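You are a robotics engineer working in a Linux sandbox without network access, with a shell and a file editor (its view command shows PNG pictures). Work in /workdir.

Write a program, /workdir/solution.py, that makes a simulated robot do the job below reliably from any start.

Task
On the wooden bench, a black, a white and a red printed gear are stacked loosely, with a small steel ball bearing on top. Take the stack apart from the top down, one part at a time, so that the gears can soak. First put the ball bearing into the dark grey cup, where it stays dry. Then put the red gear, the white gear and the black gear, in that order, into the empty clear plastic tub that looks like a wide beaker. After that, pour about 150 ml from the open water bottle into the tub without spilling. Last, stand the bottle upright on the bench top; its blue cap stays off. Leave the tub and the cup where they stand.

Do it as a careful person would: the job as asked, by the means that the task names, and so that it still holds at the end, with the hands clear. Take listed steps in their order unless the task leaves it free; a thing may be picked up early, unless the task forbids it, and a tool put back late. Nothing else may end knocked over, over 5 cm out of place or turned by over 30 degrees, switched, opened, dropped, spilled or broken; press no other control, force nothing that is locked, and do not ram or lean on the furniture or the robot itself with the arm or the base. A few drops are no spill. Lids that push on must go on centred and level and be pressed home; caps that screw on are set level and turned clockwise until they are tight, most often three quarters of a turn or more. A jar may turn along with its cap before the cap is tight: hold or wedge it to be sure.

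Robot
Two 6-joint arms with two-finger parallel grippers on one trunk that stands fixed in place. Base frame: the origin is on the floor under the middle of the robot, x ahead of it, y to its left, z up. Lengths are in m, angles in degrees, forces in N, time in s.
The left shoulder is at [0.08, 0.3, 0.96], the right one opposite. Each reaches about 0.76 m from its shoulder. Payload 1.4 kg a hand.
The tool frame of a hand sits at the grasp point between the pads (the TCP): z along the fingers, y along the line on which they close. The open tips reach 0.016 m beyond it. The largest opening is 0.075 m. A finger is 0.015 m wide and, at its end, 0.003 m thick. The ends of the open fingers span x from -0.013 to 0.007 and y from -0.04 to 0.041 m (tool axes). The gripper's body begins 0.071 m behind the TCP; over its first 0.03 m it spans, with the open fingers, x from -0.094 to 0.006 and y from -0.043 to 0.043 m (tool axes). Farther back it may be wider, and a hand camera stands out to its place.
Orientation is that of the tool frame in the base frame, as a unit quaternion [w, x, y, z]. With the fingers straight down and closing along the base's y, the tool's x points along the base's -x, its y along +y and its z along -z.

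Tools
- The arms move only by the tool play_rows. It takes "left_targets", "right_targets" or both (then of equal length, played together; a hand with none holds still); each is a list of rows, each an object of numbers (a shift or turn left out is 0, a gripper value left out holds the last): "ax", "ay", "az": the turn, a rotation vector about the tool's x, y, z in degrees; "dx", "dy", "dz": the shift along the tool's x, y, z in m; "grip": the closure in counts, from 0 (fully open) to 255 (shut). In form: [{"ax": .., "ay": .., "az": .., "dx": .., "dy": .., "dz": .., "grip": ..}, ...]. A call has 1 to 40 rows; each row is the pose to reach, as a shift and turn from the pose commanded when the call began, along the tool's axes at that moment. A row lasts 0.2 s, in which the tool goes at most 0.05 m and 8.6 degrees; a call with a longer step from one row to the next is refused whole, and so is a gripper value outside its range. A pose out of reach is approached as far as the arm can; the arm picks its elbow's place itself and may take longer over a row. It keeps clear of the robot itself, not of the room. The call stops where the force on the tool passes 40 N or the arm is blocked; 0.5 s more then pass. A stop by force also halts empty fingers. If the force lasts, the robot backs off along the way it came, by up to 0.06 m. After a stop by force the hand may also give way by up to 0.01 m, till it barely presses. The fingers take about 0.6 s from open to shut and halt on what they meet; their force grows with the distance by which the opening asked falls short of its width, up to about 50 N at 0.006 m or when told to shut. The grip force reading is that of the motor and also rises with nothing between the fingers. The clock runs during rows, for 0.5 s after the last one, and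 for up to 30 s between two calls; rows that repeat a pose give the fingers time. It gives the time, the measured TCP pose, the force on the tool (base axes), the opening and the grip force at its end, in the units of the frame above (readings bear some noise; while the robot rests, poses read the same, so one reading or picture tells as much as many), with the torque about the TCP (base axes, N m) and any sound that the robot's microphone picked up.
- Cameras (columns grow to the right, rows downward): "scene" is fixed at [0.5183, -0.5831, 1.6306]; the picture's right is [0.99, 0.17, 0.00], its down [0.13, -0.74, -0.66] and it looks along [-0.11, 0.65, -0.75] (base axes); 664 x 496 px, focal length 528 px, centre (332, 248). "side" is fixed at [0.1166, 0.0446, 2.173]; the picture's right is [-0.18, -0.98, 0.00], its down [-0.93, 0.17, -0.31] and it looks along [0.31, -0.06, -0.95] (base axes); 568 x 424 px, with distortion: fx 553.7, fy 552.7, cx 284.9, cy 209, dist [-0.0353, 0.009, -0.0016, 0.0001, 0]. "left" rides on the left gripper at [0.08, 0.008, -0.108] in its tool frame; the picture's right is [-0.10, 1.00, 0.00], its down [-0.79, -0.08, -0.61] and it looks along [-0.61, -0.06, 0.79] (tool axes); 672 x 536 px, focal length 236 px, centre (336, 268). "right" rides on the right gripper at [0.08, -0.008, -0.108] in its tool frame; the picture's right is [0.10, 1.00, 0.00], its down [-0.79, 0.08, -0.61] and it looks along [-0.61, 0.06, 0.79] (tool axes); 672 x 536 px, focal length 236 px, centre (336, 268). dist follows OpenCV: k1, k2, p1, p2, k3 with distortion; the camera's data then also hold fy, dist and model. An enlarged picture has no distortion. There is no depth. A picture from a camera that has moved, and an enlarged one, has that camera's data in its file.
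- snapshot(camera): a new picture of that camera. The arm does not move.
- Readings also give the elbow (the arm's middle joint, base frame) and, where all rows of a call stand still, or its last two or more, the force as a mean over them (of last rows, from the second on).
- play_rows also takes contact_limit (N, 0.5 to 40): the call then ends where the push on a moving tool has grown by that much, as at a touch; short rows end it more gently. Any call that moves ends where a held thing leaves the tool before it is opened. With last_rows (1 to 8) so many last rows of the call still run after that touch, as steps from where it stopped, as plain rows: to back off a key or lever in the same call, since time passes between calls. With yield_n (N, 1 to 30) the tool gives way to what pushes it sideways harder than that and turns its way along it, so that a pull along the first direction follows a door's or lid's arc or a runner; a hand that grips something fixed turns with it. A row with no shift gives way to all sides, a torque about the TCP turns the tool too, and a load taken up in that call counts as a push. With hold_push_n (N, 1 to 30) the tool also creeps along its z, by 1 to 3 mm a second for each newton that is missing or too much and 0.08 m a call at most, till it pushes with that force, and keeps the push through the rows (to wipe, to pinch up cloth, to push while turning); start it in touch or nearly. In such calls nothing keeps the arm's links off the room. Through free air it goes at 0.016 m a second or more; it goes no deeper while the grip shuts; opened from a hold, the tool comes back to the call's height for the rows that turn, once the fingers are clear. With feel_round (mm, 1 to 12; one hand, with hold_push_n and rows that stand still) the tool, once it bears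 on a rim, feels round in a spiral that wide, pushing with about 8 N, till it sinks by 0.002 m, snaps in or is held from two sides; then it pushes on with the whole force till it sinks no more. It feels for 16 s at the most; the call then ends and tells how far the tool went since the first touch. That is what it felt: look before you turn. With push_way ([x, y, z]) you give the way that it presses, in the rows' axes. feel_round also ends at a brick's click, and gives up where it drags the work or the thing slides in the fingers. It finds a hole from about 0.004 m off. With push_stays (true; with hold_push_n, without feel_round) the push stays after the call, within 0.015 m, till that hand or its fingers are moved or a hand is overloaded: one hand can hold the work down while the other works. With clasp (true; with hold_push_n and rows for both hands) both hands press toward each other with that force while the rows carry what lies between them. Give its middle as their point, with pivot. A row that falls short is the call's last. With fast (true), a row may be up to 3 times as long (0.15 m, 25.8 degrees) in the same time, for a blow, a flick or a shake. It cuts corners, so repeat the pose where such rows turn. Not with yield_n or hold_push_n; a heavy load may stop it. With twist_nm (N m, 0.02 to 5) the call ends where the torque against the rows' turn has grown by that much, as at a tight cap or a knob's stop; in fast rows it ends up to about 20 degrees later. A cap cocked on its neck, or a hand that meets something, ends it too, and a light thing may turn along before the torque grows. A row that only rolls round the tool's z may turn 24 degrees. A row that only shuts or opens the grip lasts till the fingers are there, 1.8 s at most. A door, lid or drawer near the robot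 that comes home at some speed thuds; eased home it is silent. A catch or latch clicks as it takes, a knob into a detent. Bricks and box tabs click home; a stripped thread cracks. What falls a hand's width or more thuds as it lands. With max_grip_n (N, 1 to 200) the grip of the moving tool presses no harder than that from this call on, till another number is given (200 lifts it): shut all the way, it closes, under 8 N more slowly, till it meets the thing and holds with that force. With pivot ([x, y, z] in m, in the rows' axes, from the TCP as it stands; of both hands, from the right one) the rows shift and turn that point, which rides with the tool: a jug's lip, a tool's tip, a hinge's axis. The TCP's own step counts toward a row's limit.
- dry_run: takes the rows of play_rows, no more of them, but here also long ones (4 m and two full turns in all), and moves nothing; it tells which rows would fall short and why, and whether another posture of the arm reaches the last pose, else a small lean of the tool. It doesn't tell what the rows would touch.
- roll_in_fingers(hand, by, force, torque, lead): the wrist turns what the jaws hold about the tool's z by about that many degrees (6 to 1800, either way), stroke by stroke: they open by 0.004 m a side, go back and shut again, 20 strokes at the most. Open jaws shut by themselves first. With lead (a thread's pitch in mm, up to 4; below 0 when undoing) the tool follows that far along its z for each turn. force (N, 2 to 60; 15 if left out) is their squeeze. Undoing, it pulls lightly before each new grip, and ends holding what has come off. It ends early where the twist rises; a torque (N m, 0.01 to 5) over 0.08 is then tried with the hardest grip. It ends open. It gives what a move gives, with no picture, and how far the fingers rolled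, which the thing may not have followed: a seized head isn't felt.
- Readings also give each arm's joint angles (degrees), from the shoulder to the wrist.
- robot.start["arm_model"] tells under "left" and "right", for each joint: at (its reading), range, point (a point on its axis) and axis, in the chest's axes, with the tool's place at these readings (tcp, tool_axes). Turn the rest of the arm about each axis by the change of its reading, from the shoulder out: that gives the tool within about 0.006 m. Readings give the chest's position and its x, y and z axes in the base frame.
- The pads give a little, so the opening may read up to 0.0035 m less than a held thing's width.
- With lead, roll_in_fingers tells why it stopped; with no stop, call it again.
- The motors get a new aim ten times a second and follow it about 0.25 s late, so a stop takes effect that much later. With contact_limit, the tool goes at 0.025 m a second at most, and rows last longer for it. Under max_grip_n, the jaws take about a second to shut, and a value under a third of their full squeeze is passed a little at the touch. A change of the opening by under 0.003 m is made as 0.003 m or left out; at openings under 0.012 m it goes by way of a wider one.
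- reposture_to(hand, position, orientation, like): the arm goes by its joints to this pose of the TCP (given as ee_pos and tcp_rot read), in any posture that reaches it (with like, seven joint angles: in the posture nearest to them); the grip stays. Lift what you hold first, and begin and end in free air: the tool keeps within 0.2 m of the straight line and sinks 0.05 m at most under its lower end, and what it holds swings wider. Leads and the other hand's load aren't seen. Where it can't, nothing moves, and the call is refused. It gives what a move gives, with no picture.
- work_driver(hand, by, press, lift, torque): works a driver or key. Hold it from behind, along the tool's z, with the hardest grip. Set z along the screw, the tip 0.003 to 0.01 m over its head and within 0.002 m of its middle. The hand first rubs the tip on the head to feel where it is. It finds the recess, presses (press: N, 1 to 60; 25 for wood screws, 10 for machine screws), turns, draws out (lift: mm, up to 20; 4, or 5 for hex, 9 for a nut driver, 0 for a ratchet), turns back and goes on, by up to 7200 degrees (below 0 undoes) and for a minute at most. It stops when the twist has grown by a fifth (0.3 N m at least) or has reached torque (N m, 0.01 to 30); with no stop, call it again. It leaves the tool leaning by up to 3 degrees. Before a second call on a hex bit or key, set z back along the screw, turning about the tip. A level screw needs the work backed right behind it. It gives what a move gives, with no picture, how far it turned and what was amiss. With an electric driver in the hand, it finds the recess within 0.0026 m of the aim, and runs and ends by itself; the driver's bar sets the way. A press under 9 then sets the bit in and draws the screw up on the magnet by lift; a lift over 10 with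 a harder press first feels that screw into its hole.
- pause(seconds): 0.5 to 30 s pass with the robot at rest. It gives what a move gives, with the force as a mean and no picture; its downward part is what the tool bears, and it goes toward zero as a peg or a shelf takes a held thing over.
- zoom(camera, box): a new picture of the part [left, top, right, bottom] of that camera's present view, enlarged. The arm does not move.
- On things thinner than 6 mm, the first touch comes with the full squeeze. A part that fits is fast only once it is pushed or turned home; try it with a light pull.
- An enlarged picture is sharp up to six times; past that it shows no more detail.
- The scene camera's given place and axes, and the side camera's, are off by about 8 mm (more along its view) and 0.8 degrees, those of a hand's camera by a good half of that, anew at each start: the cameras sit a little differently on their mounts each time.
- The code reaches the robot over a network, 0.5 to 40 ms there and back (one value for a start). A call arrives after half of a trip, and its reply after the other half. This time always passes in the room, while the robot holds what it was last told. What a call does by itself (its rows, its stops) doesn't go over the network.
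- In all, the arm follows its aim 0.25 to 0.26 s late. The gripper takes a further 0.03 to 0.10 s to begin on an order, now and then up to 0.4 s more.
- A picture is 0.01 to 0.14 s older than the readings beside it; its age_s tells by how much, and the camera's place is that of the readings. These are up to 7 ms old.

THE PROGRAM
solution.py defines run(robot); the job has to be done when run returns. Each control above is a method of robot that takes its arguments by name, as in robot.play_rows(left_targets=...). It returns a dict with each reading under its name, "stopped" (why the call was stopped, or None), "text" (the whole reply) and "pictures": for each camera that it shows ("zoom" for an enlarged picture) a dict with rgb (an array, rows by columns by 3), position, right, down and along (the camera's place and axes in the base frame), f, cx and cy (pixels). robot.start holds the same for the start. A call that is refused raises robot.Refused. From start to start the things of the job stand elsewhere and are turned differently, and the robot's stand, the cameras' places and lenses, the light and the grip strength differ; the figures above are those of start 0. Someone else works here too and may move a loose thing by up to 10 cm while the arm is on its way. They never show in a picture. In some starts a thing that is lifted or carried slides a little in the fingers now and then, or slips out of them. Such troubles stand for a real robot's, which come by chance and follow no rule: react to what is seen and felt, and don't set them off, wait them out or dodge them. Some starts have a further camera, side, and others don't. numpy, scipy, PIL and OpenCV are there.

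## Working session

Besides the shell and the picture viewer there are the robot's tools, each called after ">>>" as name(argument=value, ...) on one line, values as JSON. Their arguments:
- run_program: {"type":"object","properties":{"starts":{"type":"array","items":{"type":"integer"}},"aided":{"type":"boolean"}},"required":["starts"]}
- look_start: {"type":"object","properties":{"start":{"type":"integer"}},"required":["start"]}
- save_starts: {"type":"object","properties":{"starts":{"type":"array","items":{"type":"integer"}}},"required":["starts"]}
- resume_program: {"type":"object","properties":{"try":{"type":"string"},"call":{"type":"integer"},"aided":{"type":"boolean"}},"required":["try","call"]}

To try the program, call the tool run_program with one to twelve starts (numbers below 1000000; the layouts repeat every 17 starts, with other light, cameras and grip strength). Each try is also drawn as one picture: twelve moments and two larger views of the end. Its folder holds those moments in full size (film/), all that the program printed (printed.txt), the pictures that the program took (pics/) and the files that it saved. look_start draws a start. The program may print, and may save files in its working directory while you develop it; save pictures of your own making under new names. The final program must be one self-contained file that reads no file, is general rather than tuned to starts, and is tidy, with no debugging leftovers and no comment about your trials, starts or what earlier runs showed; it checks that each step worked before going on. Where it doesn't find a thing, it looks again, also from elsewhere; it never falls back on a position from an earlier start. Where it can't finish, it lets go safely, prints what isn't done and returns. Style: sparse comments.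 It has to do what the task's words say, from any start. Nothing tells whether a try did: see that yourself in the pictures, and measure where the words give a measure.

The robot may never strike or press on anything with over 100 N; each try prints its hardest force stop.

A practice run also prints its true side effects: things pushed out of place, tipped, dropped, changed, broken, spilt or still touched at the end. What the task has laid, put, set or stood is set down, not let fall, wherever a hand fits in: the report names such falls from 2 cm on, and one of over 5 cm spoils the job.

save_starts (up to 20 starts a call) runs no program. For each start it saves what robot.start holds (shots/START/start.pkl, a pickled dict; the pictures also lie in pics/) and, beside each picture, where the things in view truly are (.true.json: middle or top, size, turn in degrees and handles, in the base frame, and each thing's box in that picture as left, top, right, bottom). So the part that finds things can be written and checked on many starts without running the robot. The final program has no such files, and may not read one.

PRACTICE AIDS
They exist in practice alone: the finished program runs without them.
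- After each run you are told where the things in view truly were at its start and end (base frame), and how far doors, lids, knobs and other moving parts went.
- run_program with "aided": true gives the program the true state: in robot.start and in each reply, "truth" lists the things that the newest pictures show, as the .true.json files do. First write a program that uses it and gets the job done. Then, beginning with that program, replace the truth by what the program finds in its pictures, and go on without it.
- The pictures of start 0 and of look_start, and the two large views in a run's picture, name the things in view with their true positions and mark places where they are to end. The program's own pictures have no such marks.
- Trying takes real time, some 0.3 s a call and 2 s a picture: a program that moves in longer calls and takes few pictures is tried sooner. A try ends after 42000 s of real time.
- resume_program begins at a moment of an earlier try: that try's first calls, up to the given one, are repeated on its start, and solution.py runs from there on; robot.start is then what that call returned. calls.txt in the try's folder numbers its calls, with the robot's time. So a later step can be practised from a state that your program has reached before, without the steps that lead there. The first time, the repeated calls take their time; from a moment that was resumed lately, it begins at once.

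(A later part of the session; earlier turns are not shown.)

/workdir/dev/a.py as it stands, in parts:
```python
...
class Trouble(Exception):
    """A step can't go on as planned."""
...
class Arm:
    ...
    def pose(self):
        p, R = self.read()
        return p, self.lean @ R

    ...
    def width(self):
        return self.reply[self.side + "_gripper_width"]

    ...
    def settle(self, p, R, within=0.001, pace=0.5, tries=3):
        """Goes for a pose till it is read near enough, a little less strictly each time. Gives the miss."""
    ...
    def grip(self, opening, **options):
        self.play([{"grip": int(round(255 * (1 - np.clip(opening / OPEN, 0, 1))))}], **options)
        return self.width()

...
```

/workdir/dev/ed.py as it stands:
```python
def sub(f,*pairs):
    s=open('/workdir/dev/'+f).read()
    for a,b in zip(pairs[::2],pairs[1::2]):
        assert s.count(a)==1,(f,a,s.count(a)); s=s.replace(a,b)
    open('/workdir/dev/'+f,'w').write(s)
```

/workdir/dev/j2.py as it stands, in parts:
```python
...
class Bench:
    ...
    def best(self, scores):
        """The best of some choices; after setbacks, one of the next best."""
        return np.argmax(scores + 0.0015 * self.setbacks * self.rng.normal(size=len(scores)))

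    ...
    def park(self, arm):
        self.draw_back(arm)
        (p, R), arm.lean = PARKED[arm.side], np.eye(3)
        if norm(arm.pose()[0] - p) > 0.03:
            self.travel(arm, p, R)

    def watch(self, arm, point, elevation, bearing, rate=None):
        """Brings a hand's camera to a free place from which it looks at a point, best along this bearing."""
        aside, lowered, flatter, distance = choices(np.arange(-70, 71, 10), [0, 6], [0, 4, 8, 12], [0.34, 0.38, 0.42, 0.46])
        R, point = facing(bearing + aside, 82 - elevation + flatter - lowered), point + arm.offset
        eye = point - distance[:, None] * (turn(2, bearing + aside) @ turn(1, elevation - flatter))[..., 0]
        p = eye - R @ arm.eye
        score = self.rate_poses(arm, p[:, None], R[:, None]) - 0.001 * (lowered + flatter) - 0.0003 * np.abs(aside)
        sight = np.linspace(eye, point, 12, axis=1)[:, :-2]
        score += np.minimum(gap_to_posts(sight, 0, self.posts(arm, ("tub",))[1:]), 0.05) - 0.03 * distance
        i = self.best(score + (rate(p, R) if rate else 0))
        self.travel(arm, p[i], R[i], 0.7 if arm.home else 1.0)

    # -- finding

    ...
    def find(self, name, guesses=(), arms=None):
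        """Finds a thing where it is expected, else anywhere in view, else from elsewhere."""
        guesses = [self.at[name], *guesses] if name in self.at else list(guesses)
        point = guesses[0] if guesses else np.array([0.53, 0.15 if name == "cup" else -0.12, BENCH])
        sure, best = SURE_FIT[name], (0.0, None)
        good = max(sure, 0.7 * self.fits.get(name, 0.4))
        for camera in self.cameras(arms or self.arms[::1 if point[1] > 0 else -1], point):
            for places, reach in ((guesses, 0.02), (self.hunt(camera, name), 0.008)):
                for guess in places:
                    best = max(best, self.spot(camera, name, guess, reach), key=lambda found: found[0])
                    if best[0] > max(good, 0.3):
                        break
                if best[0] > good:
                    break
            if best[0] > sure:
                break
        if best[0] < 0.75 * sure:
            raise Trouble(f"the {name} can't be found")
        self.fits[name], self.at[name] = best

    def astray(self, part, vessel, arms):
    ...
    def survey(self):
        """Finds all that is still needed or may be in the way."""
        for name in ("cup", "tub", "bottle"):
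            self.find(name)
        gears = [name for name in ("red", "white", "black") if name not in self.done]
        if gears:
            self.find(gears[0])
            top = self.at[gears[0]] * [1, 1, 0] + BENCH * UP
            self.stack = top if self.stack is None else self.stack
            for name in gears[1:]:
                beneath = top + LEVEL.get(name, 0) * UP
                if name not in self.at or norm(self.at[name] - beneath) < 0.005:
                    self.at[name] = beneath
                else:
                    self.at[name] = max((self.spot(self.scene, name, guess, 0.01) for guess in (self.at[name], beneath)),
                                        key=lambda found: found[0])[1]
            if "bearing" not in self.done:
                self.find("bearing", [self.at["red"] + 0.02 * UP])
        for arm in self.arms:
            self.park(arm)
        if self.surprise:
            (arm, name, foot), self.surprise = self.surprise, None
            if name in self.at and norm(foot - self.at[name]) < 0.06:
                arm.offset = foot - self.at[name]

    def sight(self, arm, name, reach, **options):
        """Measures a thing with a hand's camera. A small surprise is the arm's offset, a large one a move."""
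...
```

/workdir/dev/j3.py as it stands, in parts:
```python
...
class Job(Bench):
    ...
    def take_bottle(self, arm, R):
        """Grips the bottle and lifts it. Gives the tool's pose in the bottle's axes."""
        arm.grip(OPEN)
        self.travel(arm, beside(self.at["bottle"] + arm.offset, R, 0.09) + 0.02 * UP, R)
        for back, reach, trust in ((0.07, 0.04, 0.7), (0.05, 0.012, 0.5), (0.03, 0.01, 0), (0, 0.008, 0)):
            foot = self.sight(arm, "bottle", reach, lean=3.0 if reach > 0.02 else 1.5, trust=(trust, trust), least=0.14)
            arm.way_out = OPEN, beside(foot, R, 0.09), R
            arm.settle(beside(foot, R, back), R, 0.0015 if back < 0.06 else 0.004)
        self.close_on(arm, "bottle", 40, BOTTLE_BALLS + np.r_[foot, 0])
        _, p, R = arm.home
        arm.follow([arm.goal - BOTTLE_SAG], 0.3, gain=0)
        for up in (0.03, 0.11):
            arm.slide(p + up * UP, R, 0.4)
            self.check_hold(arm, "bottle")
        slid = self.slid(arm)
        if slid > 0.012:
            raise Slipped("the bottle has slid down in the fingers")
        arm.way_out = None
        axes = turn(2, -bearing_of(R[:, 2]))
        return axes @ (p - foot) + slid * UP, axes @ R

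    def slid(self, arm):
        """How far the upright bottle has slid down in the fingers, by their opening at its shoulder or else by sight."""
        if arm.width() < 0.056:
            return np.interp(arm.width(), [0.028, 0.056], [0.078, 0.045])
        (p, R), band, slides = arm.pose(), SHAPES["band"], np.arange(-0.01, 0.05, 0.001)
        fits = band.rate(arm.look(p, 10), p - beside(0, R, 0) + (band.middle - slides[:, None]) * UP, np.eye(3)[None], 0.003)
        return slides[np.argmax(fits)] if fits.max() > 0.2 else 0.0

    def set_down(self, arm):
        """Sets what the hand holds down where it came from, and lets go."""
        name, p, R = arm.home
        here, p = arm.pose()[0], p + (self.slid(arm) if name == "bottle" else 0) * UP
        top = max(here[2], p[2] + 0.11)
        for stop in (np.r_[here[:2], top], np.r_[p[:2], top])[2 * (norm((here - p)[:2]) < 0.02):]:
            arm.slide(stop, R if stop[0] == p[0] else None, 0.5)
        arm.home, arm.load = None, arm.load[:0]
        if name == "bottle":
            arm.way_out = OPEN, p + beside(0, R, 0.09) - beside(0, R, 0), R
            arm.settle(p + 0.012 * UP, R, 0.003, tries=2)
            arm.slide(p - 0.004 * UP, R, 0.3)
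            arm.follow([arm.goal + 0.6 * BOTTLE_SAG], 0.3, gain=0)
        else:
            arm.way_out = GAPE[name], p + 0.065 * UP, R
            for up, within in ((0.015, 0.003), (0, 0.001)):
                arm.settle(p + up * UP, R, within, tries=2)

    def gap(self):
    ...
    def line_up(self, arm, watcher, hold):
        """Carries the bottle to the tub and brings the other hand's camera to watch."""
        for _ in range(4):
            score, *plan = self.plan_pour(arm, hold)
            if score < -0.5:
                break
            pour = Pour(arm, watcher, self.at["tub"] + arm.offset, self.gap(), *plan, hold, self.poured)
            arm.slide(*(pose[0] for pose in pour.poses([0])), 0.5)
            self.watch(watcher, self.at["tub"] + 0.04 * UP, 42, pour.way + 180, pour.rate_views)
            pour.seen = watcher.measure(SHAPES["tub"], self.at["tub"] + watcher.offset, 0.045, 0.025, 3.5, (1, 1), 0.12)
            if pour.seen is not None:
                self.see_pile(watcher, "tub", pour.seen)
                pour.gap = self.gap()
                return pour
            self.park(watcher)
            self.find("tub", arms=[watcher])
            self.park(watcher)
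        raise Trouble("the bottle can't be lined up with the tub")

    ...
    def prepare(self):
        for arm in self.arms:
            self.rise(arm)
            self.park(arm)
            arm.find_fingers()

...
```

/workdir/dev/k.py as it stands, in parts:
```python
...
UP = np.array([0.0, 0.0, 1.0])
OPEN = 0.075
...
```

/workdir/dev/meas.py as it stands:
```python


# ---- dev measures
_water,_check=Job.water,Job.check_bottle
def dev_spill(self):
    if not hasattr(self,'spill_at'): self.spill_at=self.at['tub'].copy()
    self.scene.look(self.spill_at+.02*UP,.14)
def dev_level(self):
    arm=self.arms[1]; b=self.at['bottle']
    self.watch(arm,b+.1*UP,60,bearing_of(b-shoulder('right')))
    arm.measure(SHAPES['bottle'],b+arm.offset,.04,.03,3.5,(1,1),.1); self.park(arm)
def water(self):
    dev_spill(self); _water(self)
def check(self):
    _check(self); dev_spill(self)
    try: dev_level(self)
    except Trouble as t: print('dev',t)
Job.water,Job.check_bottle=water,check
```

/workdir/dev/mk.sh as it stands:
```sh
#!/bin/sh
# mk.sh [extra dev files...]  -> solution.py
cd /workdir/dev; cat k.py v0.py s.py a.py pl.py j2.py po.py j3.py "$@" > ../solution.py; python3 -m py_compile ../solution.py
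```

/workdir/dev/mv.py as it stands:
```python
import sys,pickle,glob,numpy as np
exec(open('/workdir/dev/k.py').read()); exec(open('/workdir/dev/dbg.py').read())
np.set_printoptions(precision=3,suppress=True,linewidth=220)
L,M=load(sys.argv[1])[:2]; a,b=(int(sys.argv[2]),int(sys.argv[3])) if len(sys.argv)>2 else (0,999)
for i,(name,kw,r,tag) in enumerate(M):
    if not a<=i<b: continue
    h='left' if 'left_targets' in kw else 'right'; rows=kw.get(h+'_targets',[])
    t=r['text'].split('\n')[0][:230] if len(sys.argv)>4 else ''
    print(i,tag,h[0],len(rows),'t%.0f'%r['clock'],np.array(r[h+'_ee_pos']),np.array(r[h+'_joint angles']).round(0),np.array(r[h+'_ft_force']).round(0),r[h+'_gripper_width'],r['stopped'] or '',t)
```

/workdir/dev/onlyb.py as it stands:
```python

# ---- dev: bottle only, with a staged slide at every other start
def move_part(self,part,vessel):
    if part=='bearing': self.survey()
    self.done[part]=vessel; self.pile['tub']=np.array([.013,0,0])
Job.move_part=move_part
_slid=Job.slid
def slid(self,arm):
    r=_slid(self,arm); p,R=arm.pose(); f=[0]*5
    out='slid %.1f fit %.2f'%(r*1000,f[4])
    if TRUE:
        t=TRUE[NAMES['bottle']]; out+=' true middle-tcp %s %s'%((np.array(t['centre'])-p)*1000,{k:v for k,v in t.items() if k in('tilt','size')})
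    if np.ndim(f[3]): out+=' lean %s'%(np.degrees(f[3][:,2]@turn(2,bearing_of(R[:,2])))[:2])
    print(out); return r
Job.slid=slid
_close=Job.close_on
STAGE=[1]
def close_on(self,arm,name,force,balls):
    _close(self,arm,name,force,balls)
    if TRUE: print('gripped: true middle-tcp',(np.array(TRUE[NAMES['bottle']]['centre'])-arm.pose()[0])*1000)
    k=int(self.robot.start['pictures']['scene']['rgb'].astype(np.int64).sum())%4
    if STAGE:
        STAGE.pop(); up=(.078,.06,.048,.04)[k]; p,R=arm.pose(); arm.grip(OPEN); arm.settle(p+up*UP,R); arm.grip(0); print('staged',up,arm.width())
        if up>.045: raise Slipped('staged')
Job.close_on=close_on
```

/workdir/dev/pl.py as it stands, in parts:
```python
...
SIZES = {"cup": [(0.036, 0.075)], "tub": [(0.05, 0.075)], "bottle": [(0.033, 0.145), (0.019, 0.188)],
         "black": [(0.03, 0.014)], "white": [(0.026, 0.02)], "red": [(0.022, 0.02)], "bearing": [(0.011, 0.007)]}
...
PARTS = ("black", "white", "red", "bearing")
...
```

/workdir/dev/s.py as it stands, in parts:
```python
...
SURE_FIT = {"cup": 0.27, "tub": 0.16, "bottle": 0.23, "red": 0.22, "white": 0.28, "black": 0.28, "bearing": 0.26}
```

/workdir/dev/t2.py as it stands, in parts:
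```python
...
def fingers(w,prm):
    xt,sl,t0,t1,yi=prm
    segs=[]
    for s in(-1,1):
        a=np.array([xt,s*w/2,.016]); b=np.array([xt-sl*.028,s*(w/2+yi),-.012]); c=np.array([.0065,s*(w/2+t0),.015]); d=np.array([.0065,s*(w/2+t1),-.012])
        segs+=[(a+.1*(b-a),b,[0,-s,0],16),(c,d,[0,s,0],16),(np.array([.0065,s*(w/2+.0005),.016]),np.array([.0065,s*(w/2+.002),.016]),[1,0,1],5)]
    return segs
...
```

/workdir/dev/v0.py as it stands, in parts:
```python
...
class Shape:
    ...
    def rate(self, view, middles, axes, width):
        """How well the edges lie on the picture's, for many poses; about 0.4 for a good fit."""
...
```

>>> run_program(starts=[243,244,245,246,247,248])

```text
start 243: the program ran to its end; ended at 353 s after 283 calls; force stops 0; side effects: none; picture: runs/035_start243/film.png
truly, at the start (base frame, m): ball bearing middle [0.49, -0.03, 0.907], turned -90.0 degrees; grey bead cup middle [0.46, 0.067, 0.888], turned -38.0 degrees; red printed gear middle [0.49, -0.03, 0.894], turned -90.0 degrees; clear soak tub middle [0.413, -0.16, 0.888], turned -159.0 degrees; white printed gear middle [0.49, -0.03, 0.874], turned -90.0 degrees; black printed gear middle [0.49, -0.03, 0.857], turned -90.0 degrees; distilled water bottle middle [0.57, -0.224, 0.944], turned 12.0 degrees; finishing bench top top [0.63, 0.11, 0.85], turned -90.0 degrees; lid middle [0.55, -0.38, 0.858], turned -90.0 degrees; sanding block middle [0.69, -0.29, 0.865], turned -5.0 degrees; sponge middle [0.68, 0.24, 0.866]; grey printed cover plate middle [0.68, -0.395, 0.86], turned 0.0 degrees; grey printed block middle [0.675, -0.18, 0.857], turned -90.0 degrees; tools drawer middle [0.573, 0.36, 0.652], slid to 0.0 (shut 0.0, open 0.38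); support scrap middle [0.645, 0.123, 0.86], turned -97.0 degrees; kitchen scale tare button middle [0.664, 0.475, 0.869], slid to -0.0 (shut 0.0, open 0.002)
truly, at the end (base frame, m): ball bearing middle [0.467, 0.045, 0.865], turned -72.0 degrees; grey bead cup middle [0.466, 0.063, 0.888], turned -46.0 degrees; red printed gear middle [0.427, -0.154, 0.864], turned -97.0 degrees; clear soak tub middle [0.419, -0.154, 0.888], turned -157.0 degrees; white printed gear middle [0.424, -0.151, 0.884], turned -95.0 degrees; black printed gear middle [0.431, -0.16, 0.901], turned 174.0 degrees; distilled water bottle middle [0.573, -0.226, 0.944], turned 11.0 degrees; finishing bench top top [0.63, 0.11, 0.85], turned -90.0 degrees; lid middle [0.55, -0.38, 0.858], turned -90.0 degrees; kitchen scale tare button middle [0.664, 0.475, 0.869], slid to -0.0 (shut 0.0, open 0.002); grey printed cover plate middle [0.68, -0.395, 0.86], turned 0.0 degrees; pliers middle [0.668, -0.552, 0.858], turned -82.0 degrees; sanding block middle [0.69, -0.29, 0.865], turned -5.0 degrees
truly, parts that move: tools drawer slides from 0 (shut) to 380 (open) mm: 0 at the start, 0 to 0 on the way, 0 at the end; kitchen scale tare button slides from 0 (shut) to 2 (open) mm: -0 at the start, -0 to -0 on the way, -0 at the end; insert press switch turns from -35 (shut) to 35 (open) degrees: -35 at the start, -35 to -35 on the way, -35 at the end; brass insert of the white block slides from 0 (shut) to 6 (open) mm: 0 at the start, 0 to 0 on the way, 0 at the end; brass insert of the green block slides from 0 (shut) to 6 (open) mm: 0 at the start, 0 to 0 on the way, 0 at the end; brass insert of the grey block slides from 0 (shut) to 6 (open) mm: 0 at the start, 0 to 0 on the way, 0 at the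 end
[0/0] stage ['bearing', 'come_over', 0.7489832937760934]
[17/18] dropped at [470.9  48.7 984.3]
[17/19] the left arm was stopped: the held thing left the tool
[154/116] dry fit 0.30
[156/127] Done, with about 0 ml poured.
[156/127] cpu 40 clock 353

start 244: the program ran to its end; ended at 453 s after 260 calls; force stops 0; side effects: none; picture: runs/035_start244/film.png
truly, at the start (base frame, m): ball bearing middle [0.54, 0.07, 0.907], turned -90.0 degrees; grey bead cup middle [0.475, 0.27, 0.888], turned -101.0 degrees; red printed gear middle [0.54, 0.07, 0.894], turned -90.0 degrees; clear soak tub middle [0.52, -0.068, 0.888], turned -7.0 degrees; white printed gear middle [0.54, 0.07, 0.874], turned -90.0 degrees; black printed gear middle [0.54, 0.07, 0.857], turned -90.0 degrees; distilled water bottle middle [0.655, -0.074, 0.944], turned -163.0 degrees; finishing bench top top [0.68, 0.21, 0.85], turned -90.0 degrees; lid middle [0.6, -0.28, 0.858], turned -90.0 degrees; grey printed cover plate middle [0.73, -0.295, 0.86], turned 0.0 degrees; pliers middle [0.718, -0.452, 0.858], turned -82.0 degrees; sanding block middle [0.74, -0.19, 0.865], turned -5.0 degrees; grey printed block middle [0.725, -0.08, 0.857], turned -90.0 degrees; support scrap middle [0.695, 0.223, 0.86], turned -97.0 degrees; dryer dial middle [0.794, -0.45, 0.887], turned to -35.0 degrees (shut -35.0, open 35.0); tools drawer middle [0.623, 0.46, 0.652], slid to 0.0 (shut 0.0, open 0.38)
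truly, at the end (base frame, m): ball bearing middle [0.475, 0.273, 0.857], turned -84.0 degrees; grey bead cup middle [0.477, 0.271, 0.888], turned -101.0 degrees; red printed gear middle [0.521, -0.066, 0.864], turned -105.0 degrees; clear soak tub middle [0.513, -0.065, 0.888], turned -5.0 degrees; white printed gear middle [0.516, -0.064, 0.884], turned -90.0 degrees; black printed gear middle [0.514, -0.065, 0.901], turned 57.0 degrees; distilled water bottle middle [0.656, -0.073, 0.944], turned -159.0 degrees; finishing bench top top [0.68, 0.21, 0.85], turned -90.0 degrees; lid middle [0.6, -0.28, 0.858], turned -90.0 degrees
truly, parts that move: dryer dial turns from -35 (shut) to 35 (open) degrees: -35 at the start, -35 to -35 on the way, -35 at the end; tools drawer slides from 0 (shut) to 380 (open) mm: 0 at the start, 0 to 0 on the way, 0 at the end; brass insert of the white block slides from 0 (shut) to 6 (open) mm: 0 at the start, 0 to 0 on the way, 0 at the end; brass insert of the green block slides from 0 (shut) to 6 (open) mm: 0 at the start, 0 to 0 on the way, 0 at the end; brass insert of the grey block slides from 0 (shut) to 6 (open) mm: 0 at the start, 0 to 0 on the way, 0 at the end; insert press switch turns from -35 (shut) to 35 (open) degrees: -35 at the start, -35 to -35 on the way, -35 at the end; insert press handle slides from 0 (shut) to 60 (open) mm: -0 at the start, -0 to -0 on the way, -0 at the end
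[0/0] stage ['black', 'come_over', 0.6215390045241559]
[38/66] the right arm was stopped: stopped in row 1 (right hand): the held thing left the tool; the commanded pose is now the measured one
[63/114] dropped at [ 513.5  -13.2 1030.4]
[63/115] the left arm was stopped: the held thing left the tool
[65/117] the black isn't in the tub
[92/155] dry fit 0.52
[94/166] Done, with about 0 ml poured.
[94/166] cpu 19 clock 453

start 245: the program ran to its end; ended at 439 s after 249 calls; force stops 0; side effects: none; picture: runs/035_start245/film.png
truly, at the start (base frame, m): ball bearing middle [0.54, 0.07, 0.907], turned -90.0 degrees; grey bead cup middle [0.531, 0.166, 0.888], turned 168.0 degrees; red printed gear middle [0.54, 0.07, 0.894], turned -90.0 degrees; clear soak tub middle [0.484, -0.174, 0.888], turned 68.0 degrees; white printed gear middle [0.54, 0.07, 0.874], turned -90.0 degrees; black printed gear middle [0.54, 0.07, 0.857], turned -90.0 degrees; distilled water bottle middle [0.634, -0.096, 0.944], turned 115.0 degrees; finishing bench top top [0.68, 0.21, 0.85], turned -90.0 degrees; lid middle [0.6, -0.28, 0.858], turned -90.0 degrees; support scrap middle [0.695, 0.223, 0.86], turned -97.0 degrees; grey printed cover plate middle [0.73, -0.295, 0.86], turned 0.0 degrees; sponge middle [0.73, 0.34, 0.866]; yellow scrap tray middle [0.725, 0.215, 0.87], turned 0.0 degrees; support scrap middle [0.725, 0.215, 0.86], turned -88.0 degrees; pliers middle [0.718, -0.452, 0.858], turned -82.0 degrees; sanding block middle [0.74, -0.19, 0.865], turned -5.0 degrees
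truly, at the end (base frame, m): ball bearing middle [0.543, 0.154, 0.857], turned -85.0 degrees; grey bead cup middle [0.533, 0.167, 0.888], turned 167.0 degrees; red printed gear middle [0.5, -0.17, 0.864], turned -104.0 degrees; clear soak tub middle [0.487, -0.177, 0.888], turned 68.0 degrees; white printed gear middle [0.499, -0.171, 0.884], turned -113.0 degrees; black printed gear middle [0.5, -0.173, 0.901], turned -119.0 degrees; distilled water bottle middle [0.637, -0.094, 0.944], turned 123.0 degrees; finishing bench top top [0.68, 0.21, 0.85], turned -90.0 degrees; lid middle [0.6, -0.28, 0.858], turned -90.0 degrees
truly, parts that move: dryer dial turns from -35 (shut) to 35 (open) degrees: -35 at the start, -35 to -35 on the way, -35 at the end; brass insert of the white block slides from 0 (shut) to 6 (open) mm: 0 at the start, 0 to 0 on the way, 0 at the end; brass insert of the green block slides from 0 (shut) to 6 (open) mm: 0 at the start, 0 to 0 on the way, 0 at the end; brass insert of the grey block slides from 0 (shut) to 6 (open) mm: 0 at the start, 0 to 0 on the way, 0 at the end; insert press switch turns from -35 (shut) to 35 (open) degrees: -35 at the start, -35 to -35 on the way, -35 at the end
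[0/0] stage ['white', 'take2', 0.3448267064579945]
[38/77] dropped at [530.6  77.2 934.8]
[38/77] the right arm was stopped: the held thing left the tool
[82/154] dry fit 0.38
[84/165] Done, with about 0 ml poured.
[84/165] cpu 17 clock 439

start 246: the program ran to its end; ended at 425 s after 245 calls; force stops 0; side effects: none; picture: runs/035_start246/film.png
truly, at the start (base frame, m): ball bearing middle [0.54, -0.03, 0.907], turned -90.0 degrees; grey bead cup middle [0.595, 0.106, 0.888], turned 78.0 degrees; red printed gear middle [0.54, -0.03, 0.894], turned -90.0 degrees; clear soak tub middle [0.509, -0.17, 0.888], turned 165.0 degrees; white printed gear middle [0.54, -0.03, 0.874], turned -90.0 degrees; black printed gear middle [0.54, -0.03, 0.857], turned -90.0 degrees; distilled water bottle middle [0.498, -0.311, 0.944], turned -46.0 degrees; finishing bench top top [0.68, 0.11, 0.85], turned -90.0 degrees; lid middle [0.6, -0.38, 0.858], turned -90.0 degrees; tools drawer middle [0.623, 0.36, 0.652], slid to 0.0 (shut 0.0, open 0.38); sponge middle [0.73, 0.24, 0.866]; support scrap middle [0.695, 0.123, 0.86], turned -97.0 degrees; kitchen scale tare button middle [0.714, 0.475, 0.869], slid to -0.0 (shut 0.0, open 0.002); yellow scrap tray middle [0.725, 0.115, 0.87], turned 0.0 degrees; support scrap middle [0.725, 0.115, 0.86], turned -88.0 degrees; support scrap middle [0.755, 0.107, 0.86], turned -79.0 degrees
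truly, at the end (base frame, m): ball bearing middle [0.594, 0.103, 0.857], turned -148.0 degrees; grey bead cup middle [0.592, 0.107, 0.888], turned 80.0 degrees; red printed gear middle [0.525, -0.169, 0.864], turned -102.0 degrees; clear soak tub middle [0.516, -0.173, 0.888], turned 165.0 degrees; white printed gear middle [0.528, -0.167, 0.884], turned -94.0 degrees; black printed gear middle [0.526, -0.167, 0.901], turned -74.0 degrees; distilled water bottle middle [0.506, -0.309, 0.944], turned -46.0 degrees; finishing bench top top [0.68, 0.11, 0.85], turned -90.0 degrees; lid middle [0.6, -0.38, 0.858], turned -90.0 degrees; white filament offcut middle [0.685, -0.46, 0.851], turned -110.0 degrees
truly, parts that move: tools drawer slides from 0 (shut) to 380 (open) mm: 0 at the start, 0 to 0 on the way, 0 at the end; kitchen scale tare button slides from 0 (shut) to 2 (open) mm: -0 at the start, -0 to -0 on the way, -0 at the end; brass insert of the white block slides from 0 (shut) to 6 (open) mm: 0 at the start, 0 to 0 on the way, 0 at the end; brass insert of the green block slides from 0 (shut) to 6 (open) mm: 0 at the start, 0 to 0 on the way, 0 at the end; brass insert of the grey block slides from 0 (shut) to 6 (open) mm: 0 at the start, 0 to 0 on the way, 0 at the end; insert press switch turns from -35 (shut) to 35 (open) degrees: -35 at the start, -35 to -35 on the way, -35 at the end
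[0/0] stage ['black', 'take2', 0.4648178372837022]
[52/106] dropped at [528.8 -23.4 905.4]
[52/106] the right arm was stopped: the held thing left the tool
[79/153] dry fit 0.37
[81/164] Done, with about 0 ml poured.
[81/164] cpu 16 clock 425

start 247: the program ran to its end; ended at 333 s after 206 calls; force stops 0; side effects: none; picture: runs/035_start247/film.png
truly, at the start (base frame, m): ball bearing middle [0.49, 0.02, 0.907], turned -90.0 degrees; grey bead cup middle [0.42, 0.231, 0.888], turned -157.0 degrees; red printed gear middle [0.49, 0.02, 0.894], turned -90.0 degrees; clear soak tub middle [0.526, -0.099, 0.888], turned 5.0 degrees; white printed gear middle [0.49, 0.02, 0.874], turned -90.0 degrees; black printed gear middle [0.49, 0.02, 0.857], turned -90.0 degrees; distilled water bottle middle [0.453, -0.261, 0.944], turned -20.0 degrees; finishing bench top top [0.63, 0.16, 0.85], turned -90.0 degrees; lid middle [0.55, -0.33, 0.858], turned -90.0 degrees; grey printed cover plate middle [0.68, -0.345, 0.86], turned 0.0 degrees; sanding block middle [0.69, -0.24, 0.865], turned -5.0 degrees; grey printed block middle [0.675, -0.13, 0.857], turned -90.0 degrees; pliers middle [0.668, -0.502, 0.858], turned -82.0 degrees; green printed block middle [0.665, -0.05, 0.857], turned -90.0 degrees; dryer dial middle [0.744, -0.5, 0.887], turned to -35.0 degrees (shut -35.0, open 35.0); filament dryer plug middle [0.847, -0.34, 0.925], turned -90.0 degrees
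truly, at the end (base frame, m): ball bearing middle [0.42, 0.231, 0.857], turned -72.0 degrees; grey bead cup middle [0.418, 0.233, 0.888], turned -158.0 degrees; red printed gear middle [0.529, -0.118, 0.864], turned -92.0 degrees; clear soak tub middle [0.526, -0.103, 0.888], turned 6.0 degrees; white printed gear middle [0.518, -0.082, 0.879], turned -167.0 degrees; black printed gear middle [0.542, -0.111, 0.893], turned -91.0 degrees; distilled water bottle middle [0.457, -0.262, 0.944], turned -20.0 degrees; finishing bench top top [0.63, 0.16, 0.85], turned -90.0 degrees; lid middle [0.55, -0.33, 0.858], turned -90.0 degrees; pliers middle [0.668, -0.502, 0.858], turned -82.0 degrees; kitchen scale tare button middle [0.664, 0.525, 0.869], slid to -0.0 (shut 0.0, open 0.002); grey printed cover plate middle [0.68, -0.345, 0.86], turned 0.0 degrees; sponge middle [0.68, 0.29, 0.866]; support scrap middle [0.645, 0.173, 0.86], turned -97.0 degrees
truly, parts that move: dryer dial turns from -35 (shut) to 35 (open) degrees: -35 at the start, -35 to -35 on the way, -35 at the end; kitchen scale tare button slides from 0 (shut) to 2 (open) mm: -0 at the start, -0 to -0 on the way, -0 at the end; brass insert of the white block slides from 0 (shut) to 6 (open) mm: 0 at the start, 0 to 0 on the way, 0 at the end; brass insert of the green block slides from 0 (shut) to 6 (open) mm: 0 at the start, 0 to 0 on the way, 0 at the end; insert press switch turns from -35 (shut) to 35 (open) degrees: -35 at the start, -35 to -35 on the way, -35 at the end; brass insert of the grey block slides from 0 (shut) to 6 (open) mm: 0 at the start, 0 to 0 on the way, 0 at the end
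[0/0] stage ['white', 'come_over', 0.87952747873003]
[40/69] dropped at [ 527.3  -86.5 1009.9]
[40/70] the right arm was stopped: the held thing left the tool
[72/121] dry fit 0.46
[74/132] Done, with about 0 ml poured.
[74/132] cpu 15 clock 333

start 248: the program ran to its end; ended at 493 s after 331 calls; force stops 0; side effects: none; picture: runs/035_start248/film.png
truly, at the start (base frame, m): ball bearing middle [0.54, 0.02, 0.907], turned -90.0 degrees; grey bead cup middle [0.461, 0.251, 0.888], turned 148.0 degrees; red printed gear middle [0.54, 0.02, 0.894], turned -90.0 degrees; clear soak tub middle [0.557, -0.101, 0.888], turned 45.0 degrees; white printed gear middle [0.54, 0.02, 0.874], turned -90.0 degrees; black printed gear middle [0.54, 0.02, 0.857], turned -90.0 degrees; distilled water bottle middle [0.49, -0.294, 0.944], turned -76.0 degrees; finishing bench top top [0.68, 0.16, 0.85], turned -90.0 degrees; lid middle [0.6, -0.33, 0.858], turned -90.0 degrees; white filament offcut middle [0.685, -0.41, 0.851], turned -110.0 degrees; tools drawer middle [0.623, 0.41, 0.652], slid to 0.0 (shut 0.0, open 0.38); support scrap middle [0.695, 0.173, 0.86], turned -97.0 degrees; sponge middle [0.73, 0.29, 0.866]; grey printed cover plate middle [0.73, -0.345, 0.86], turned 0.0 degrees; sanding block middle [0.74, -0.24, 0.865], turned -5.0 degrees; yellow scrap tray middle [0.725, 0.165, 0.87], turned 0.0 degrees
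truly, at the end (base frame, m): ball bearing middle [0.465, 0.252, 0.857], turned -63.0 degrees; grey bead cup middle [0.459, 0.252, 0.888], turned 148.0 degrees; red printed gear middle [0.562, -0.098, 0.864], turned -83.0 degrees; clear soak tub middle [0.558, -0.103, 0.888], turned 45.0 degrees; white printed gear middle [0.56, -0.099, 0.884], turned -30.0 degrees; black printed gear middle [0.56, -0.097, 0.901], turned -67.0 degrees; distilled water bottle middle [0.493, -0.293, 0.944], turned -75.0 degrees; finishing bench top top [0.68, 0.16, 0.85], turned -90.0 degrees; lid middle [0.6, -0.33, 0.858], turned -90.0 degrees
truly, parts that move: tools drawer slides from 0 (shut) to 380 (open) mm: 0 at the start, 0 to 0 on the way, 0 at the end; insert press switch turns from -35 (shut) to 35 (open) degrees: -35 at the start, -35 to -35 on the way, -35 at the end; brass insert of the grey block slides from 0 (shut) to 6 (open) mm: 0 at the start, 0 to 0 on the way, 0 at the end; brass insert of the green block slides from 0 (shut) to 6 (open) mm: 0 at the start, 0 to 0 on the way, 0 at the end; brass insert of the white block slides from 0 (shut) to 6 (open) mm: 0 at the start, 0 to 0 on the way, 0 at the end; kitchen scale tare button slides from 0 (shut) to 2 (open) mm: -0 at the start, -0 to -0 on the way, -0 at the end
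[0/0] stage ['white', 'take', 0.6941502852566621]
[79/81] dropped at [534.6  18.3 896.3]
[79/81] the right arm was stopped: the held thing left the tool
[144/168] dry fit 0.43
[151/180] Done, with about 0 ml poured.
[151/180] cpu 31 clock 494
```

```bash
cd /workdir/dev; python3 mv.py 35:244 58 76 | cut -c1-170; python3 lm.py 35:244 32 46; echo; python3 lm.py 35:248 0 80 | cut -c1-150
```

```text
58 take white r 10 t162 [0.534 0.065 0.905] [37. 51.  0. 54. 35. 86. -4.] [-2. -2. -1.] 0.075  
59 take white r 10 t164 [0.534 0.066 0.904] [37. 51.  0. 55. 34. 86. -5.] [1. 2. 0.] 0.075  
60 take white r 11 t167 [0.535 0.067 0.888] [37. 53.  0. 55. 33. 85. -4.] [ 4.  3. -1.] 0.075  
61 take white r 10 t170 [0.536 0.069 0.889] [37. 53.  0. 55. 32. 86. -4.] [-1. -1. -0.] 0.075  
62 take white r 10 t173 [0.536 0.067 0.889] [37. 53.  0. 55. 33. 86. -4.] [0. 1. 0.] 0.075  
63 take white r 1 t175 [0.537 0.069 0.893] [37. 53.  0. 54. 34. 86. -4.] [6. 5. 0.] 0.0494  
64 take white r 2 t176 [0.535 0.066 0.908] [37. 53.  0. 50. 38. 85. -5.] [-3. -2. -3.] 0.0504  
65 take white r 5 t177 [0.533 0.066 0.907] [37. 53.  0. 50. 38. 86. -5.] [-6. -5. -2.] 0.0352 stopped in row 1 (right hand): the held thing left the tool; the commanded p
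66 recover  r 1 t178 [0.534 0.065 0.907] [37. 53.  0. 50. 38. 86. -5.] [4. 4. 1.] 0.0195  
67 set_down white r 10 t181 [0.535 0.07  0.894] [37. 54.  0. 52. 35. 86. -4.] [5. 4. 1.] 0.0  
68 set_down white r 11 t183 [0.536 0.068 0.9  ] [37. 53.  0. 52. 36. 86. -4.] [5. 4. 1.] 0.0  
69 set_down white r 11 t186 [0.535 0.068 0.888] [37. 53.  0. 55. 33. 86. -4.] [1. 1. 0.] 0.0  
70 set_down white r 10 t189 [0.536 0.067 0.891] [37. 52.  0. 55. 33. 86. -4.] [-0. -1.  0.] 0.0  
71 park  r 6 t190 [0.535 0.068 0.951] [37. 54.  0. 38. 48. 86. -4.] [-7. -6. -3.] 0.0  
72 park  r 28 t197 [ 0.283 -0.4    1.006] [-25. -15.   0. 111.  64.  84. -14.] [ 3. -1.  3.] 0.0  
73 take white l 1 t199 [0.279 0.4   0.998] [-25. -16.   0. 114.  62.  85. -15.] [-0.  0.  0.] 0.0746  
74 take white l 23 t205 [0.564 0.055 0.946] [25. 46.  0. 52. 48. 87. -5.] [-14.   7.  -4.] 0.0746  
75 take white l 13 t208 [0.562 0.04  0.909] [27. 47.  0. 59. 39. 88. -5.] [ 2. -1.  0.] 0.0746  
| 32 s:find bottle 43(22) | 33 s:find white 48(7) | 34 r:take white 54(9) 57 57 54 | 38 s:find cup 35(19) | 39 s:find tub 41(21) | 40 s:find bottle 43(22) | 41 s:find white 11(39) | 42 s:hunt white - | 43 s:find white 35(7) | 44 s:survey black 42(10) 10(31) 
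| 0 l:find_fingers  - | 1 r:find_fingers  - | 2 s:hunt cup - | 3 s:find cup 39(29) | 4 s:hunt tub - | 5 s:find tub 46(26) | 6 s:hunt bottle - | 7 s:fi
```

```bash
cd /workdir/dev; python3 lm.py 35:248 0 150 | fold -w 220; python3 mv.py 35:248 36 72 | cut -c1-110
```

```text
| 0 l:find_fingers  - | 1 r:find_fingers  - | 2 s:hunt cup - | 3 s:find cup 39(29) | 4 s:hunt tub - | 5 s:find tub 46(26) | 6 s:hunt bottle - | 7 s:find bottle 7(18) 8(40) 6 | 10 r:hunt bottle - | 11 r:find bottle 31 | 1
2 s:hunt red - | 13 s:find red 22(23) 22(18) 18(22) | 16 s:find bearing 13(10) | 17 s:hunt bearing - | 18 s:find bearing 12(19) | 19 s:hunt bearing - | 20 s:find bearing 12(20) | 21 s:hunt bearing - | 22 s:find bearing 1
1(9) | 23 s:hunt bearing - | 24 s:find bearing 12(20) | 25 s:hunt bearing - | 26 s:find bearing 6 | 27 s:hunt bearing - | 28 s:find bearing 5 | 29 s:hunt bearing - | 30 s:find bearing 14(22) | 31 s:hunt bearing - | 32 s:
find bearing 14(12) | 33 s:hunt bearing - | 34 s:find bearing 8 | 35 l:find bearing 52(20) | 36 l:take bearing 47 47 | 38 l:come_over cup 39(23) 38 | 40 l:see_held bearing 37 | 41 s:find cup 40(27) | 42 s:find tub 43(32)
 | 43 s:find bottle 16(22) | 44 s:hunt bottle - | 45 s:find bottle 6 7(11) 8(36) | 48 r:find bottle 39 | 49 s:find red 5(38) | 50 s:hunt red - | 51 s:find red 8(8) 8 | 53 l:find red 42 | 54 r:take red 44(15) 48 47 45 | 5
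8 r:come_over tub 43 37 | 60 r:see_held red 43 | 61 r:see_pile red 28 | 62 s:find cup 40(27) | 63 s:find tub 42(32) | 64 s:find bottle 4(36) | 65 s:hunt bottle - | 66 s:find bottle 6(7) 8(44) 9(37) | 69 r:find bottle 39(
14) | 70 s:find white 11(43) | 71 s:hunt white - | 72 s:find white 22(11) 14(6) | 74 l:find white 54(9) | 75 r:take white 54(6) 57 58 55 | 79 s:find cup 39(27) | 80 s:find tub 42(20) | 81 s:find bottle 17(40) | 82 s:hunt
 bottle - | 83 s:find bottle 6 9(40) 6(11) | 86 r:find bottle 38(6) | 87 s:find white 12(26) | 88 s:hunt white - | 89 s:find white 20(24) 13(13) 22(12) | 92 l:find white 54(8) | 93 r:take white 52 56 57 55 | 97 r:come_ov
er tub 38 35 | 99 r:see_pile white 27 | 100 r:see_held white 39 | 101 r:see_pile white 31(7) | 102 s:find cup 39(27) | 103 s:find tub 42(23) | 104 s:find bottle 20(34) | 105 s:hunt bottle - | 106 s:find bottle 7(11) 21(2
9) 8 | 109 r:find bottle 39 | 110 s:find black 15(32) | 111 s:hunt black - | 112 s:find black 11(7) 23(29) 12(6) | 115 l:find black 48 | 116 r:take black 48 49 48 48 | 120 r:come_over tub 40 34 | 122 r:see_pile black 31(
6) | 123 r:see_held black 41 | 124 r:see_pile black 48(8) | 125 s:find cup 39(27) | 126 s:find tub 43(23) | 127 s:find bottle 20(21) | 128 s:hunt bottle - | 129 s:find bottle 8(8) 6 6(18) | 132 r:find bottle 38 | 133 r:t
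ake_bottle bottle 29 30 31 29 | 137 r:slid  - | 138 l:line_up  35(11) | 139 l:see_pile  42(8) | 140 l:aim  12(6) 19(10) 21 | 143 l:fill  - | 144 r:slid bottle - | 145 s:find bottle 18(15) | 146 s:hunt bottle - | 147 s:fi
nd bottle 9 6 6(18) 36 find red l 17 t105 [0.356 0.104 1.164] [34.  5.  0. 60. 77. 93.  5.] [-4.  4. -7.] 0.0247  
37 park black l 16 t109 [0.279 0.399 1.004] [-25. -16.   0. 113.  63.  85. -14.] [2. 1. 2.] 0.0247  
38 park black r 8 t111 [ 0.28  -0.401  1.   ] [-26. -14.   0. 112.  63.  85. -15.] [2. 1. 2.] 0.0749  
39 take red r 1 t112 [ 0.28  -0.401  0.999] [-26. -14.   0. 112.  63.  85. -15.] [-0.  0.  1.] 0.0679  
40 take red r 28 t118 [0.529 0.029 0.975] [ 38.  47.   0.  46.  50. 105.  19.] [-10.  -9.  -4.] 0.0679  
41 take red r 12 t121 [0.53  0.019 0.944] [ 37.  43.   0.  60.  39. 104.  18.] [2. 3. 3.] 0.0679  
42 take red r 11 t124 [0.536 0.017 0.924] [ 36.  44.   0.  62.  35. 103.  17.] [-0. -0. -1.] 0.0679  
43 take red r 11 t127 [0.538 0.018 0.91 ] [ 36.  46.   0.  63.  34. 104.  17.] [-5. -4. -1.] 0.0679  
44 take red r 10 t129 [0.536 0.017 0.908] [ 36.  45.   0.  64.  33. 103.  17.] [-1.  0.  0.] 0.0679  
45 take red r 10 t132 [0.537 0.018 0.906] [ 36.  46.   0.  64.  33. 103.  17.] [-0. -1.  0.] 0.0679  
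46 take red r 10 t135 [0.537 0.019 0.913] [ 36.  45.   0.  63.  33. 103.  17.] [-2. -1.  0.] 0.0679  
47 take red r 10 t137 [0.537 0.018 0.906] [ 36.  45.   0.  64.  32. 103.  17.] [ 1. -0. -0.] 0.0679  
48 take red r 10 t140 [0.538 0.018 0.908] [ 36.  45.   0.  64.  33. 103.  17.] [3. 3. 1.] 0.0679  
49 take red r 1 t142 [0.537 0.018 0.909] [ 36.  45.   0.  63.  33. 103.  17.] [7. 7. 2.] 0.0418  
50 take red r 3 t143 [0.537 0.016 0.931] [ 36.  45.   0.  58.  39. 103.  17.] [-2. -2. -1.] 0.0418  
51 take red r 4 t144 [0.526 0.015 0.972] [ 37.  42.   0.  54.  46. 104.  17.] [-6. -4. -5.] 0.0418  
52 come_over red r 10 t147 [ 0.553 -0.102  0.99 ] [22. 32.  0. 68. 40. 89.  0.] [7. 3. 2.] 0.0418  
53 come_over red r 11 t150 [ 0.559 -0.101  0.972] [22. 33.  0. 70. 37. 89. -1.] [3. 2. 0.] 0.0418  
54 come_over red r 10 t153 [ 0.558 -0.102  0.973] [22. 33.  0. 70. 37. 89. -0.] [-2. -1. -1.] 0.0418  
55 put red r 14 t156 [ 0.558 -0.1    0.922] [22. 34.  0. 80. 26. 89. -0.] [ 3.  2. -1.] 0.0418  
56 put red r 12 t159 [ 0.561 -0.099  0.909] [22. 35.  0. 81. 24. 89.  0.] [-2. -2. -1.] 0.0418  
57 put red r 10 t162 [ 0.561 -0.099  0.912] [22. 35.  0. 81. 24. 89. -0.] [3. 0. 1.] 0.0418  
58 put red r 10 t164 [ 0.56  -0.1    0.909] [22. 35.  0. 81. 24. 89.  0.] [-2. -2. -1.] 0.0418  
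59 put red r 4 t165 [ 0.564 -0.098  0.9  ] [22. 36.  0. 82. 22. 89.  0.] [-4. -2.  1.] 0.0418  
60 put red r 1 t167 [ 0.566 -0.097  0.904] [22. 36.  0. 82. 21. 89.  0.] [-0. -0.  0.] 0.0487  
61 put red r 1 t168 [ 0.566 -0.098  0.904] [22. 36.  0. 82. 21. 89.  0.] [-0. -1.  0.] 0.0458  
62 put red r 8 t170 [ 0.555 -0.099  0.979] [22. 34.  0. 67. 41. 89. -0.] [-2. -1. -3.] 0.0458  
63 park red r 24 t176 [ 0.28  -0.4    0.999] [-25. -14.   0. 113.  63.  85. -14.] [3. 1. 1.] 0.0458  
64 find bottle r 8 t179 [ 0.279 -0.301  1.139] [ -1. -27.   0.  93.  74.  89.  -2.] [-0. -2. -1.] 0.0458  
65 find white l 16 t184 [0.365 0.104 1.14 ] [34.  3.  0. 69. 70. 93.  4.] [ 1. -0.  0.] 0.0247  
66 park black l 16 t187 [0.278 0.4   1.005] [-26. -16.   0. 113.  63.  85. -15.] [2. 1. 2.] 0.0247  
67 park black r 8 t189 [ 0.28  -0.399  0.999] [-25. -15.   0. 113.  63.  85. -14.] [0. 1. 2.] 0.0458  
68 take white r 1 t190 [ 0.28  -0.399  0.999] [-25. -14.   0. 113.  63.  85. -14.] [-1.  1.  2.] 0.0749  
69 take white r 28 t197 [0.53  0.015 0.959] [ 38.  50.   0.  43.  55. 110.  28.] [-8. -9. -3.] 0.0749  
70 take white r 13 t200 [0.528 0.021 0.921] [ 38.  50.   0.  51.  47. 110.  29.] [-6. -5. -2.] 0.0749  
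71 take white r 10 t203 [0.528 0.019 0.92 ] [ 38.  49.   0.  52.  46. 110.  29.] [-2. -1. -1.] 0.0749  
```

```bash
cd /workdir/dev; python3 lm.py 35:248 3 0.8 7 13 138+ 140+ 141+ 142+
```

```text
(no output)
```

View /workdir/dev/a.png

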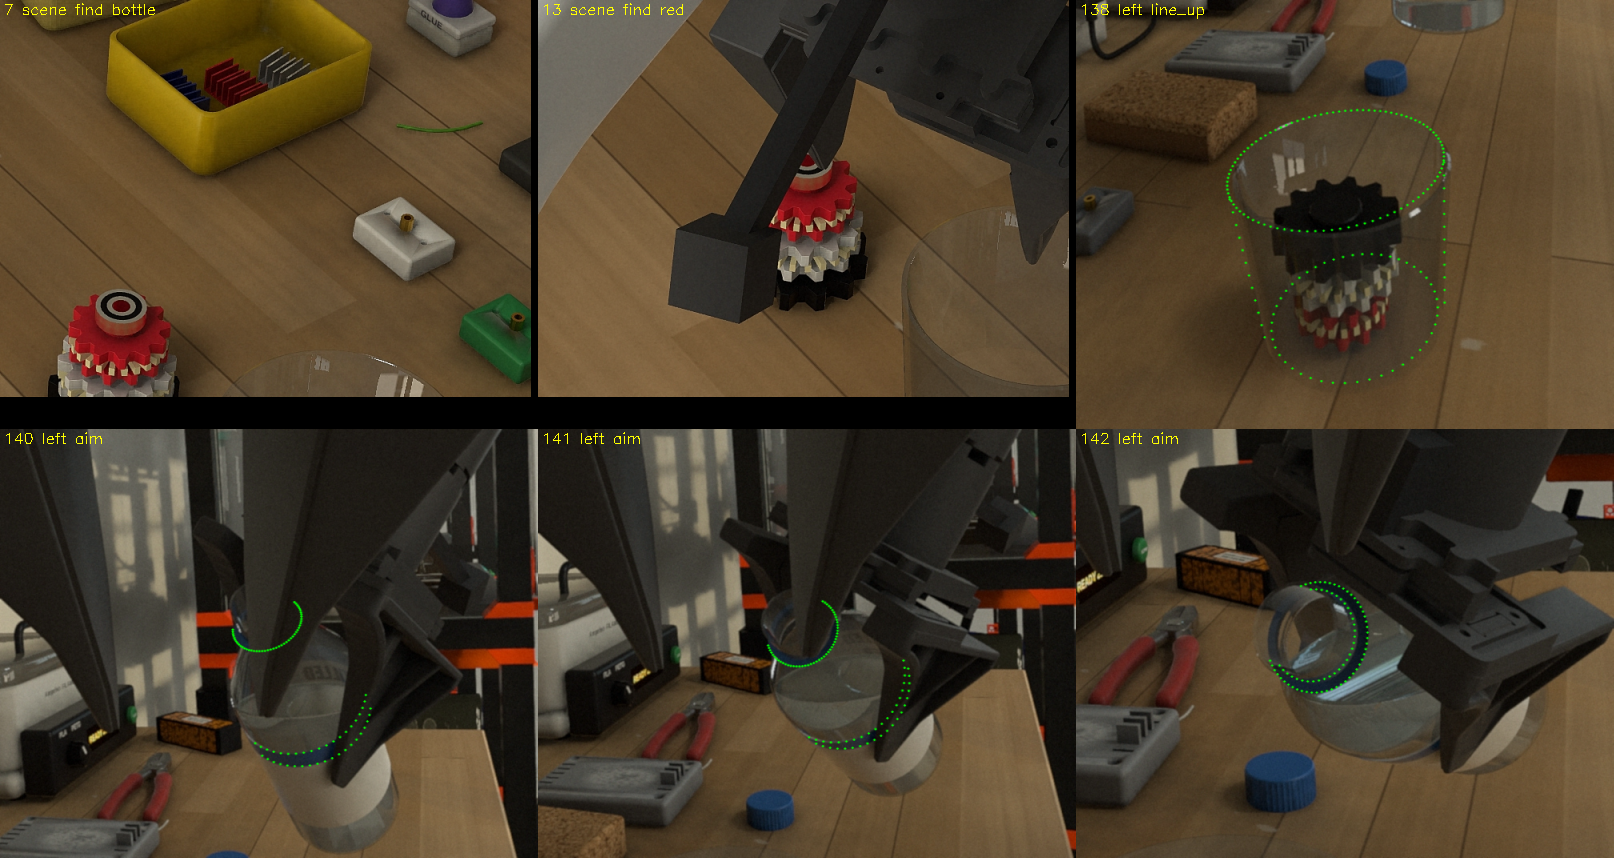

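```bash
cd /workdir/dev; cp j2.py j2_f.py; cat > e.py <<'EOF'
from ed import sub
sub('j2.py','''        sure, best = SURE_FIT[name], (0.0, None)
''','''        sure, best = SURE_FIT[name] + 0.04 * min(self.setbacks, 2), (0.0, None)
''','''            if best[0] > sure:
                break
        if best[0] < 0.75 * sure:
''','''            if best[0] > sure:
                break
        if camera is not self.scene and not camera.home:
            self.park(camera)
        if best[0] < 0.75 * SURE_FIT[name]:
''','''        for arm in self.arms:
            self.park(arm)
        if self.surprise:''','''        if self.surprise:''','''        i = self.best(score + (rate(p, R) if rate else 0))
''','''        i = self.best(score + (rate(p, R) if rate else 0))
        if not arm.home:
            arm.grip(OPEN)
''')
sub('j3.py','''            self.find("tub", arms=[watcher])
            self.park(watcher)
''','''            self.find("tub", arms=[watcher])
''','''        here, p = arm.pose()[0], p + (self.slid(arm) if name == "bottle" else 0) * UP
''','''        here, p = arm.pose()[0], p + self.slid(arm, name) * UP
''','''        slid = self.slid(arm)
''','''        slid = self.slid(arm, "bottle")
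''','''    def slid(self, arm):
        """How far the upright bottle has slid down in the fingers, by their opening at its shoulder or else by sight."""
''','''    def slid(self, arm, name):
        """How far an upright thing has slid down in the fingers. At a hub or a neck their opening tells it."""
        if name in PARTS:
            return 0.012 if arm.width() < 1.5 * SIZES[name][0][0] else 0.0
''','''                arm.settle(p + up * UP, R, within, tries=2)
''','''                if arm.width() > 0.01:
                    arm.settle(p + up * UP, R, within, tries=2)
''')
sub('onlyb.py','def slid(self,arm):\n    r=_slid(self,arm)','def slid(self,arm,name):\n    r=_slid(self,arm,name)')
EOF
PYTHONPATH=. python3 e.py; ./mk.sh meas.py hook.py; grep -n "def watch" -A16 j2.py
```

```text
76:    def watch(self, arm, point, elevation, bearing, rate=None):
77-        """Brings a hand's camera to a free place from which it looks at a point, best along this bearing."""
78-        aside, lowered, flatter, distance = choices(np.arange(-70, 71, 10), [0, 6], [0, 4, 8, 12], [0.34, 0.38, 0.42, 0.46])
79-        R, point = facing(bearing + aside, 82 - elevation + flatter - lowered), point + arm.offset
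80-        eye = point - distance[:, None] * (turn(2, bearing + aside) @ turn(1, elevation - flatter))[..., 0]
81-        p = eye - R @ arm.eye
82-        score = self.rate_poses(arm, p[:, None], R[:, None]) - 0.001 * (lowered + flatter) - 0.0003 * np.abs(aside)
83-        sight = np.linspace(eye, point, 12, axis=1)[:, :-2]
84-        score += np.minimum(gap_to_posts(sight, 0, self.posts(arm, ("tub",))[1:]), 0.05) - 0.03 * distance
85-        i = self.best(score + (rate(p, R) if rate else 0))
86-        if not arm.home:
87-            arm.grip(OPEN)
88-        self.travel(arm, p[i], R[i], 0.7 if arm.home else 1.0)
89-
90-    # -- finding
91-
92-    def spot(self, camera, name, guess, reach):
```

```bash
cd /workdir/dev; cat > e.py <<'EOF'
from ed import sub
sub('j2.py','''        if camera is not self.scene and not camera.home:
            self.park(camera)
        if best[0] < 0.75 * SURE_FIT[name]:
            raise Trouble(f"the {name} can't be found")
        self.fits[name], self.at[name] = best
''','''        if best[0] < 0.75 * SURE_FIT[name]:
            raise Trouble(f"the {name} can't be found")
        self.fits[name], self.at[name] = best
        if camera is not self.scene and not camera.home:
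            self.park(camera)
''','''for name in ("cup", "tub", "bottle"):''','''for name in ("bottle", "tub", "cup"):''')
EOF
PYTHONPATH=. python3 e.py; sed -i '/try: dev_level/,+1d' meas.py; cat meas.py | tail -6; ./mk.sh meas.py hook.py
```

```text
    arm.measure(SHAPES['bottle'],b+arm.offset,.04,.03,3.5,(1,1),.1); self.park(arm)
def water(self):
    dev_spill(self); _water(self)
def check(self):
    _check(self); dev_spill(self)
Job.water,Job.check_bottle=water,check
```

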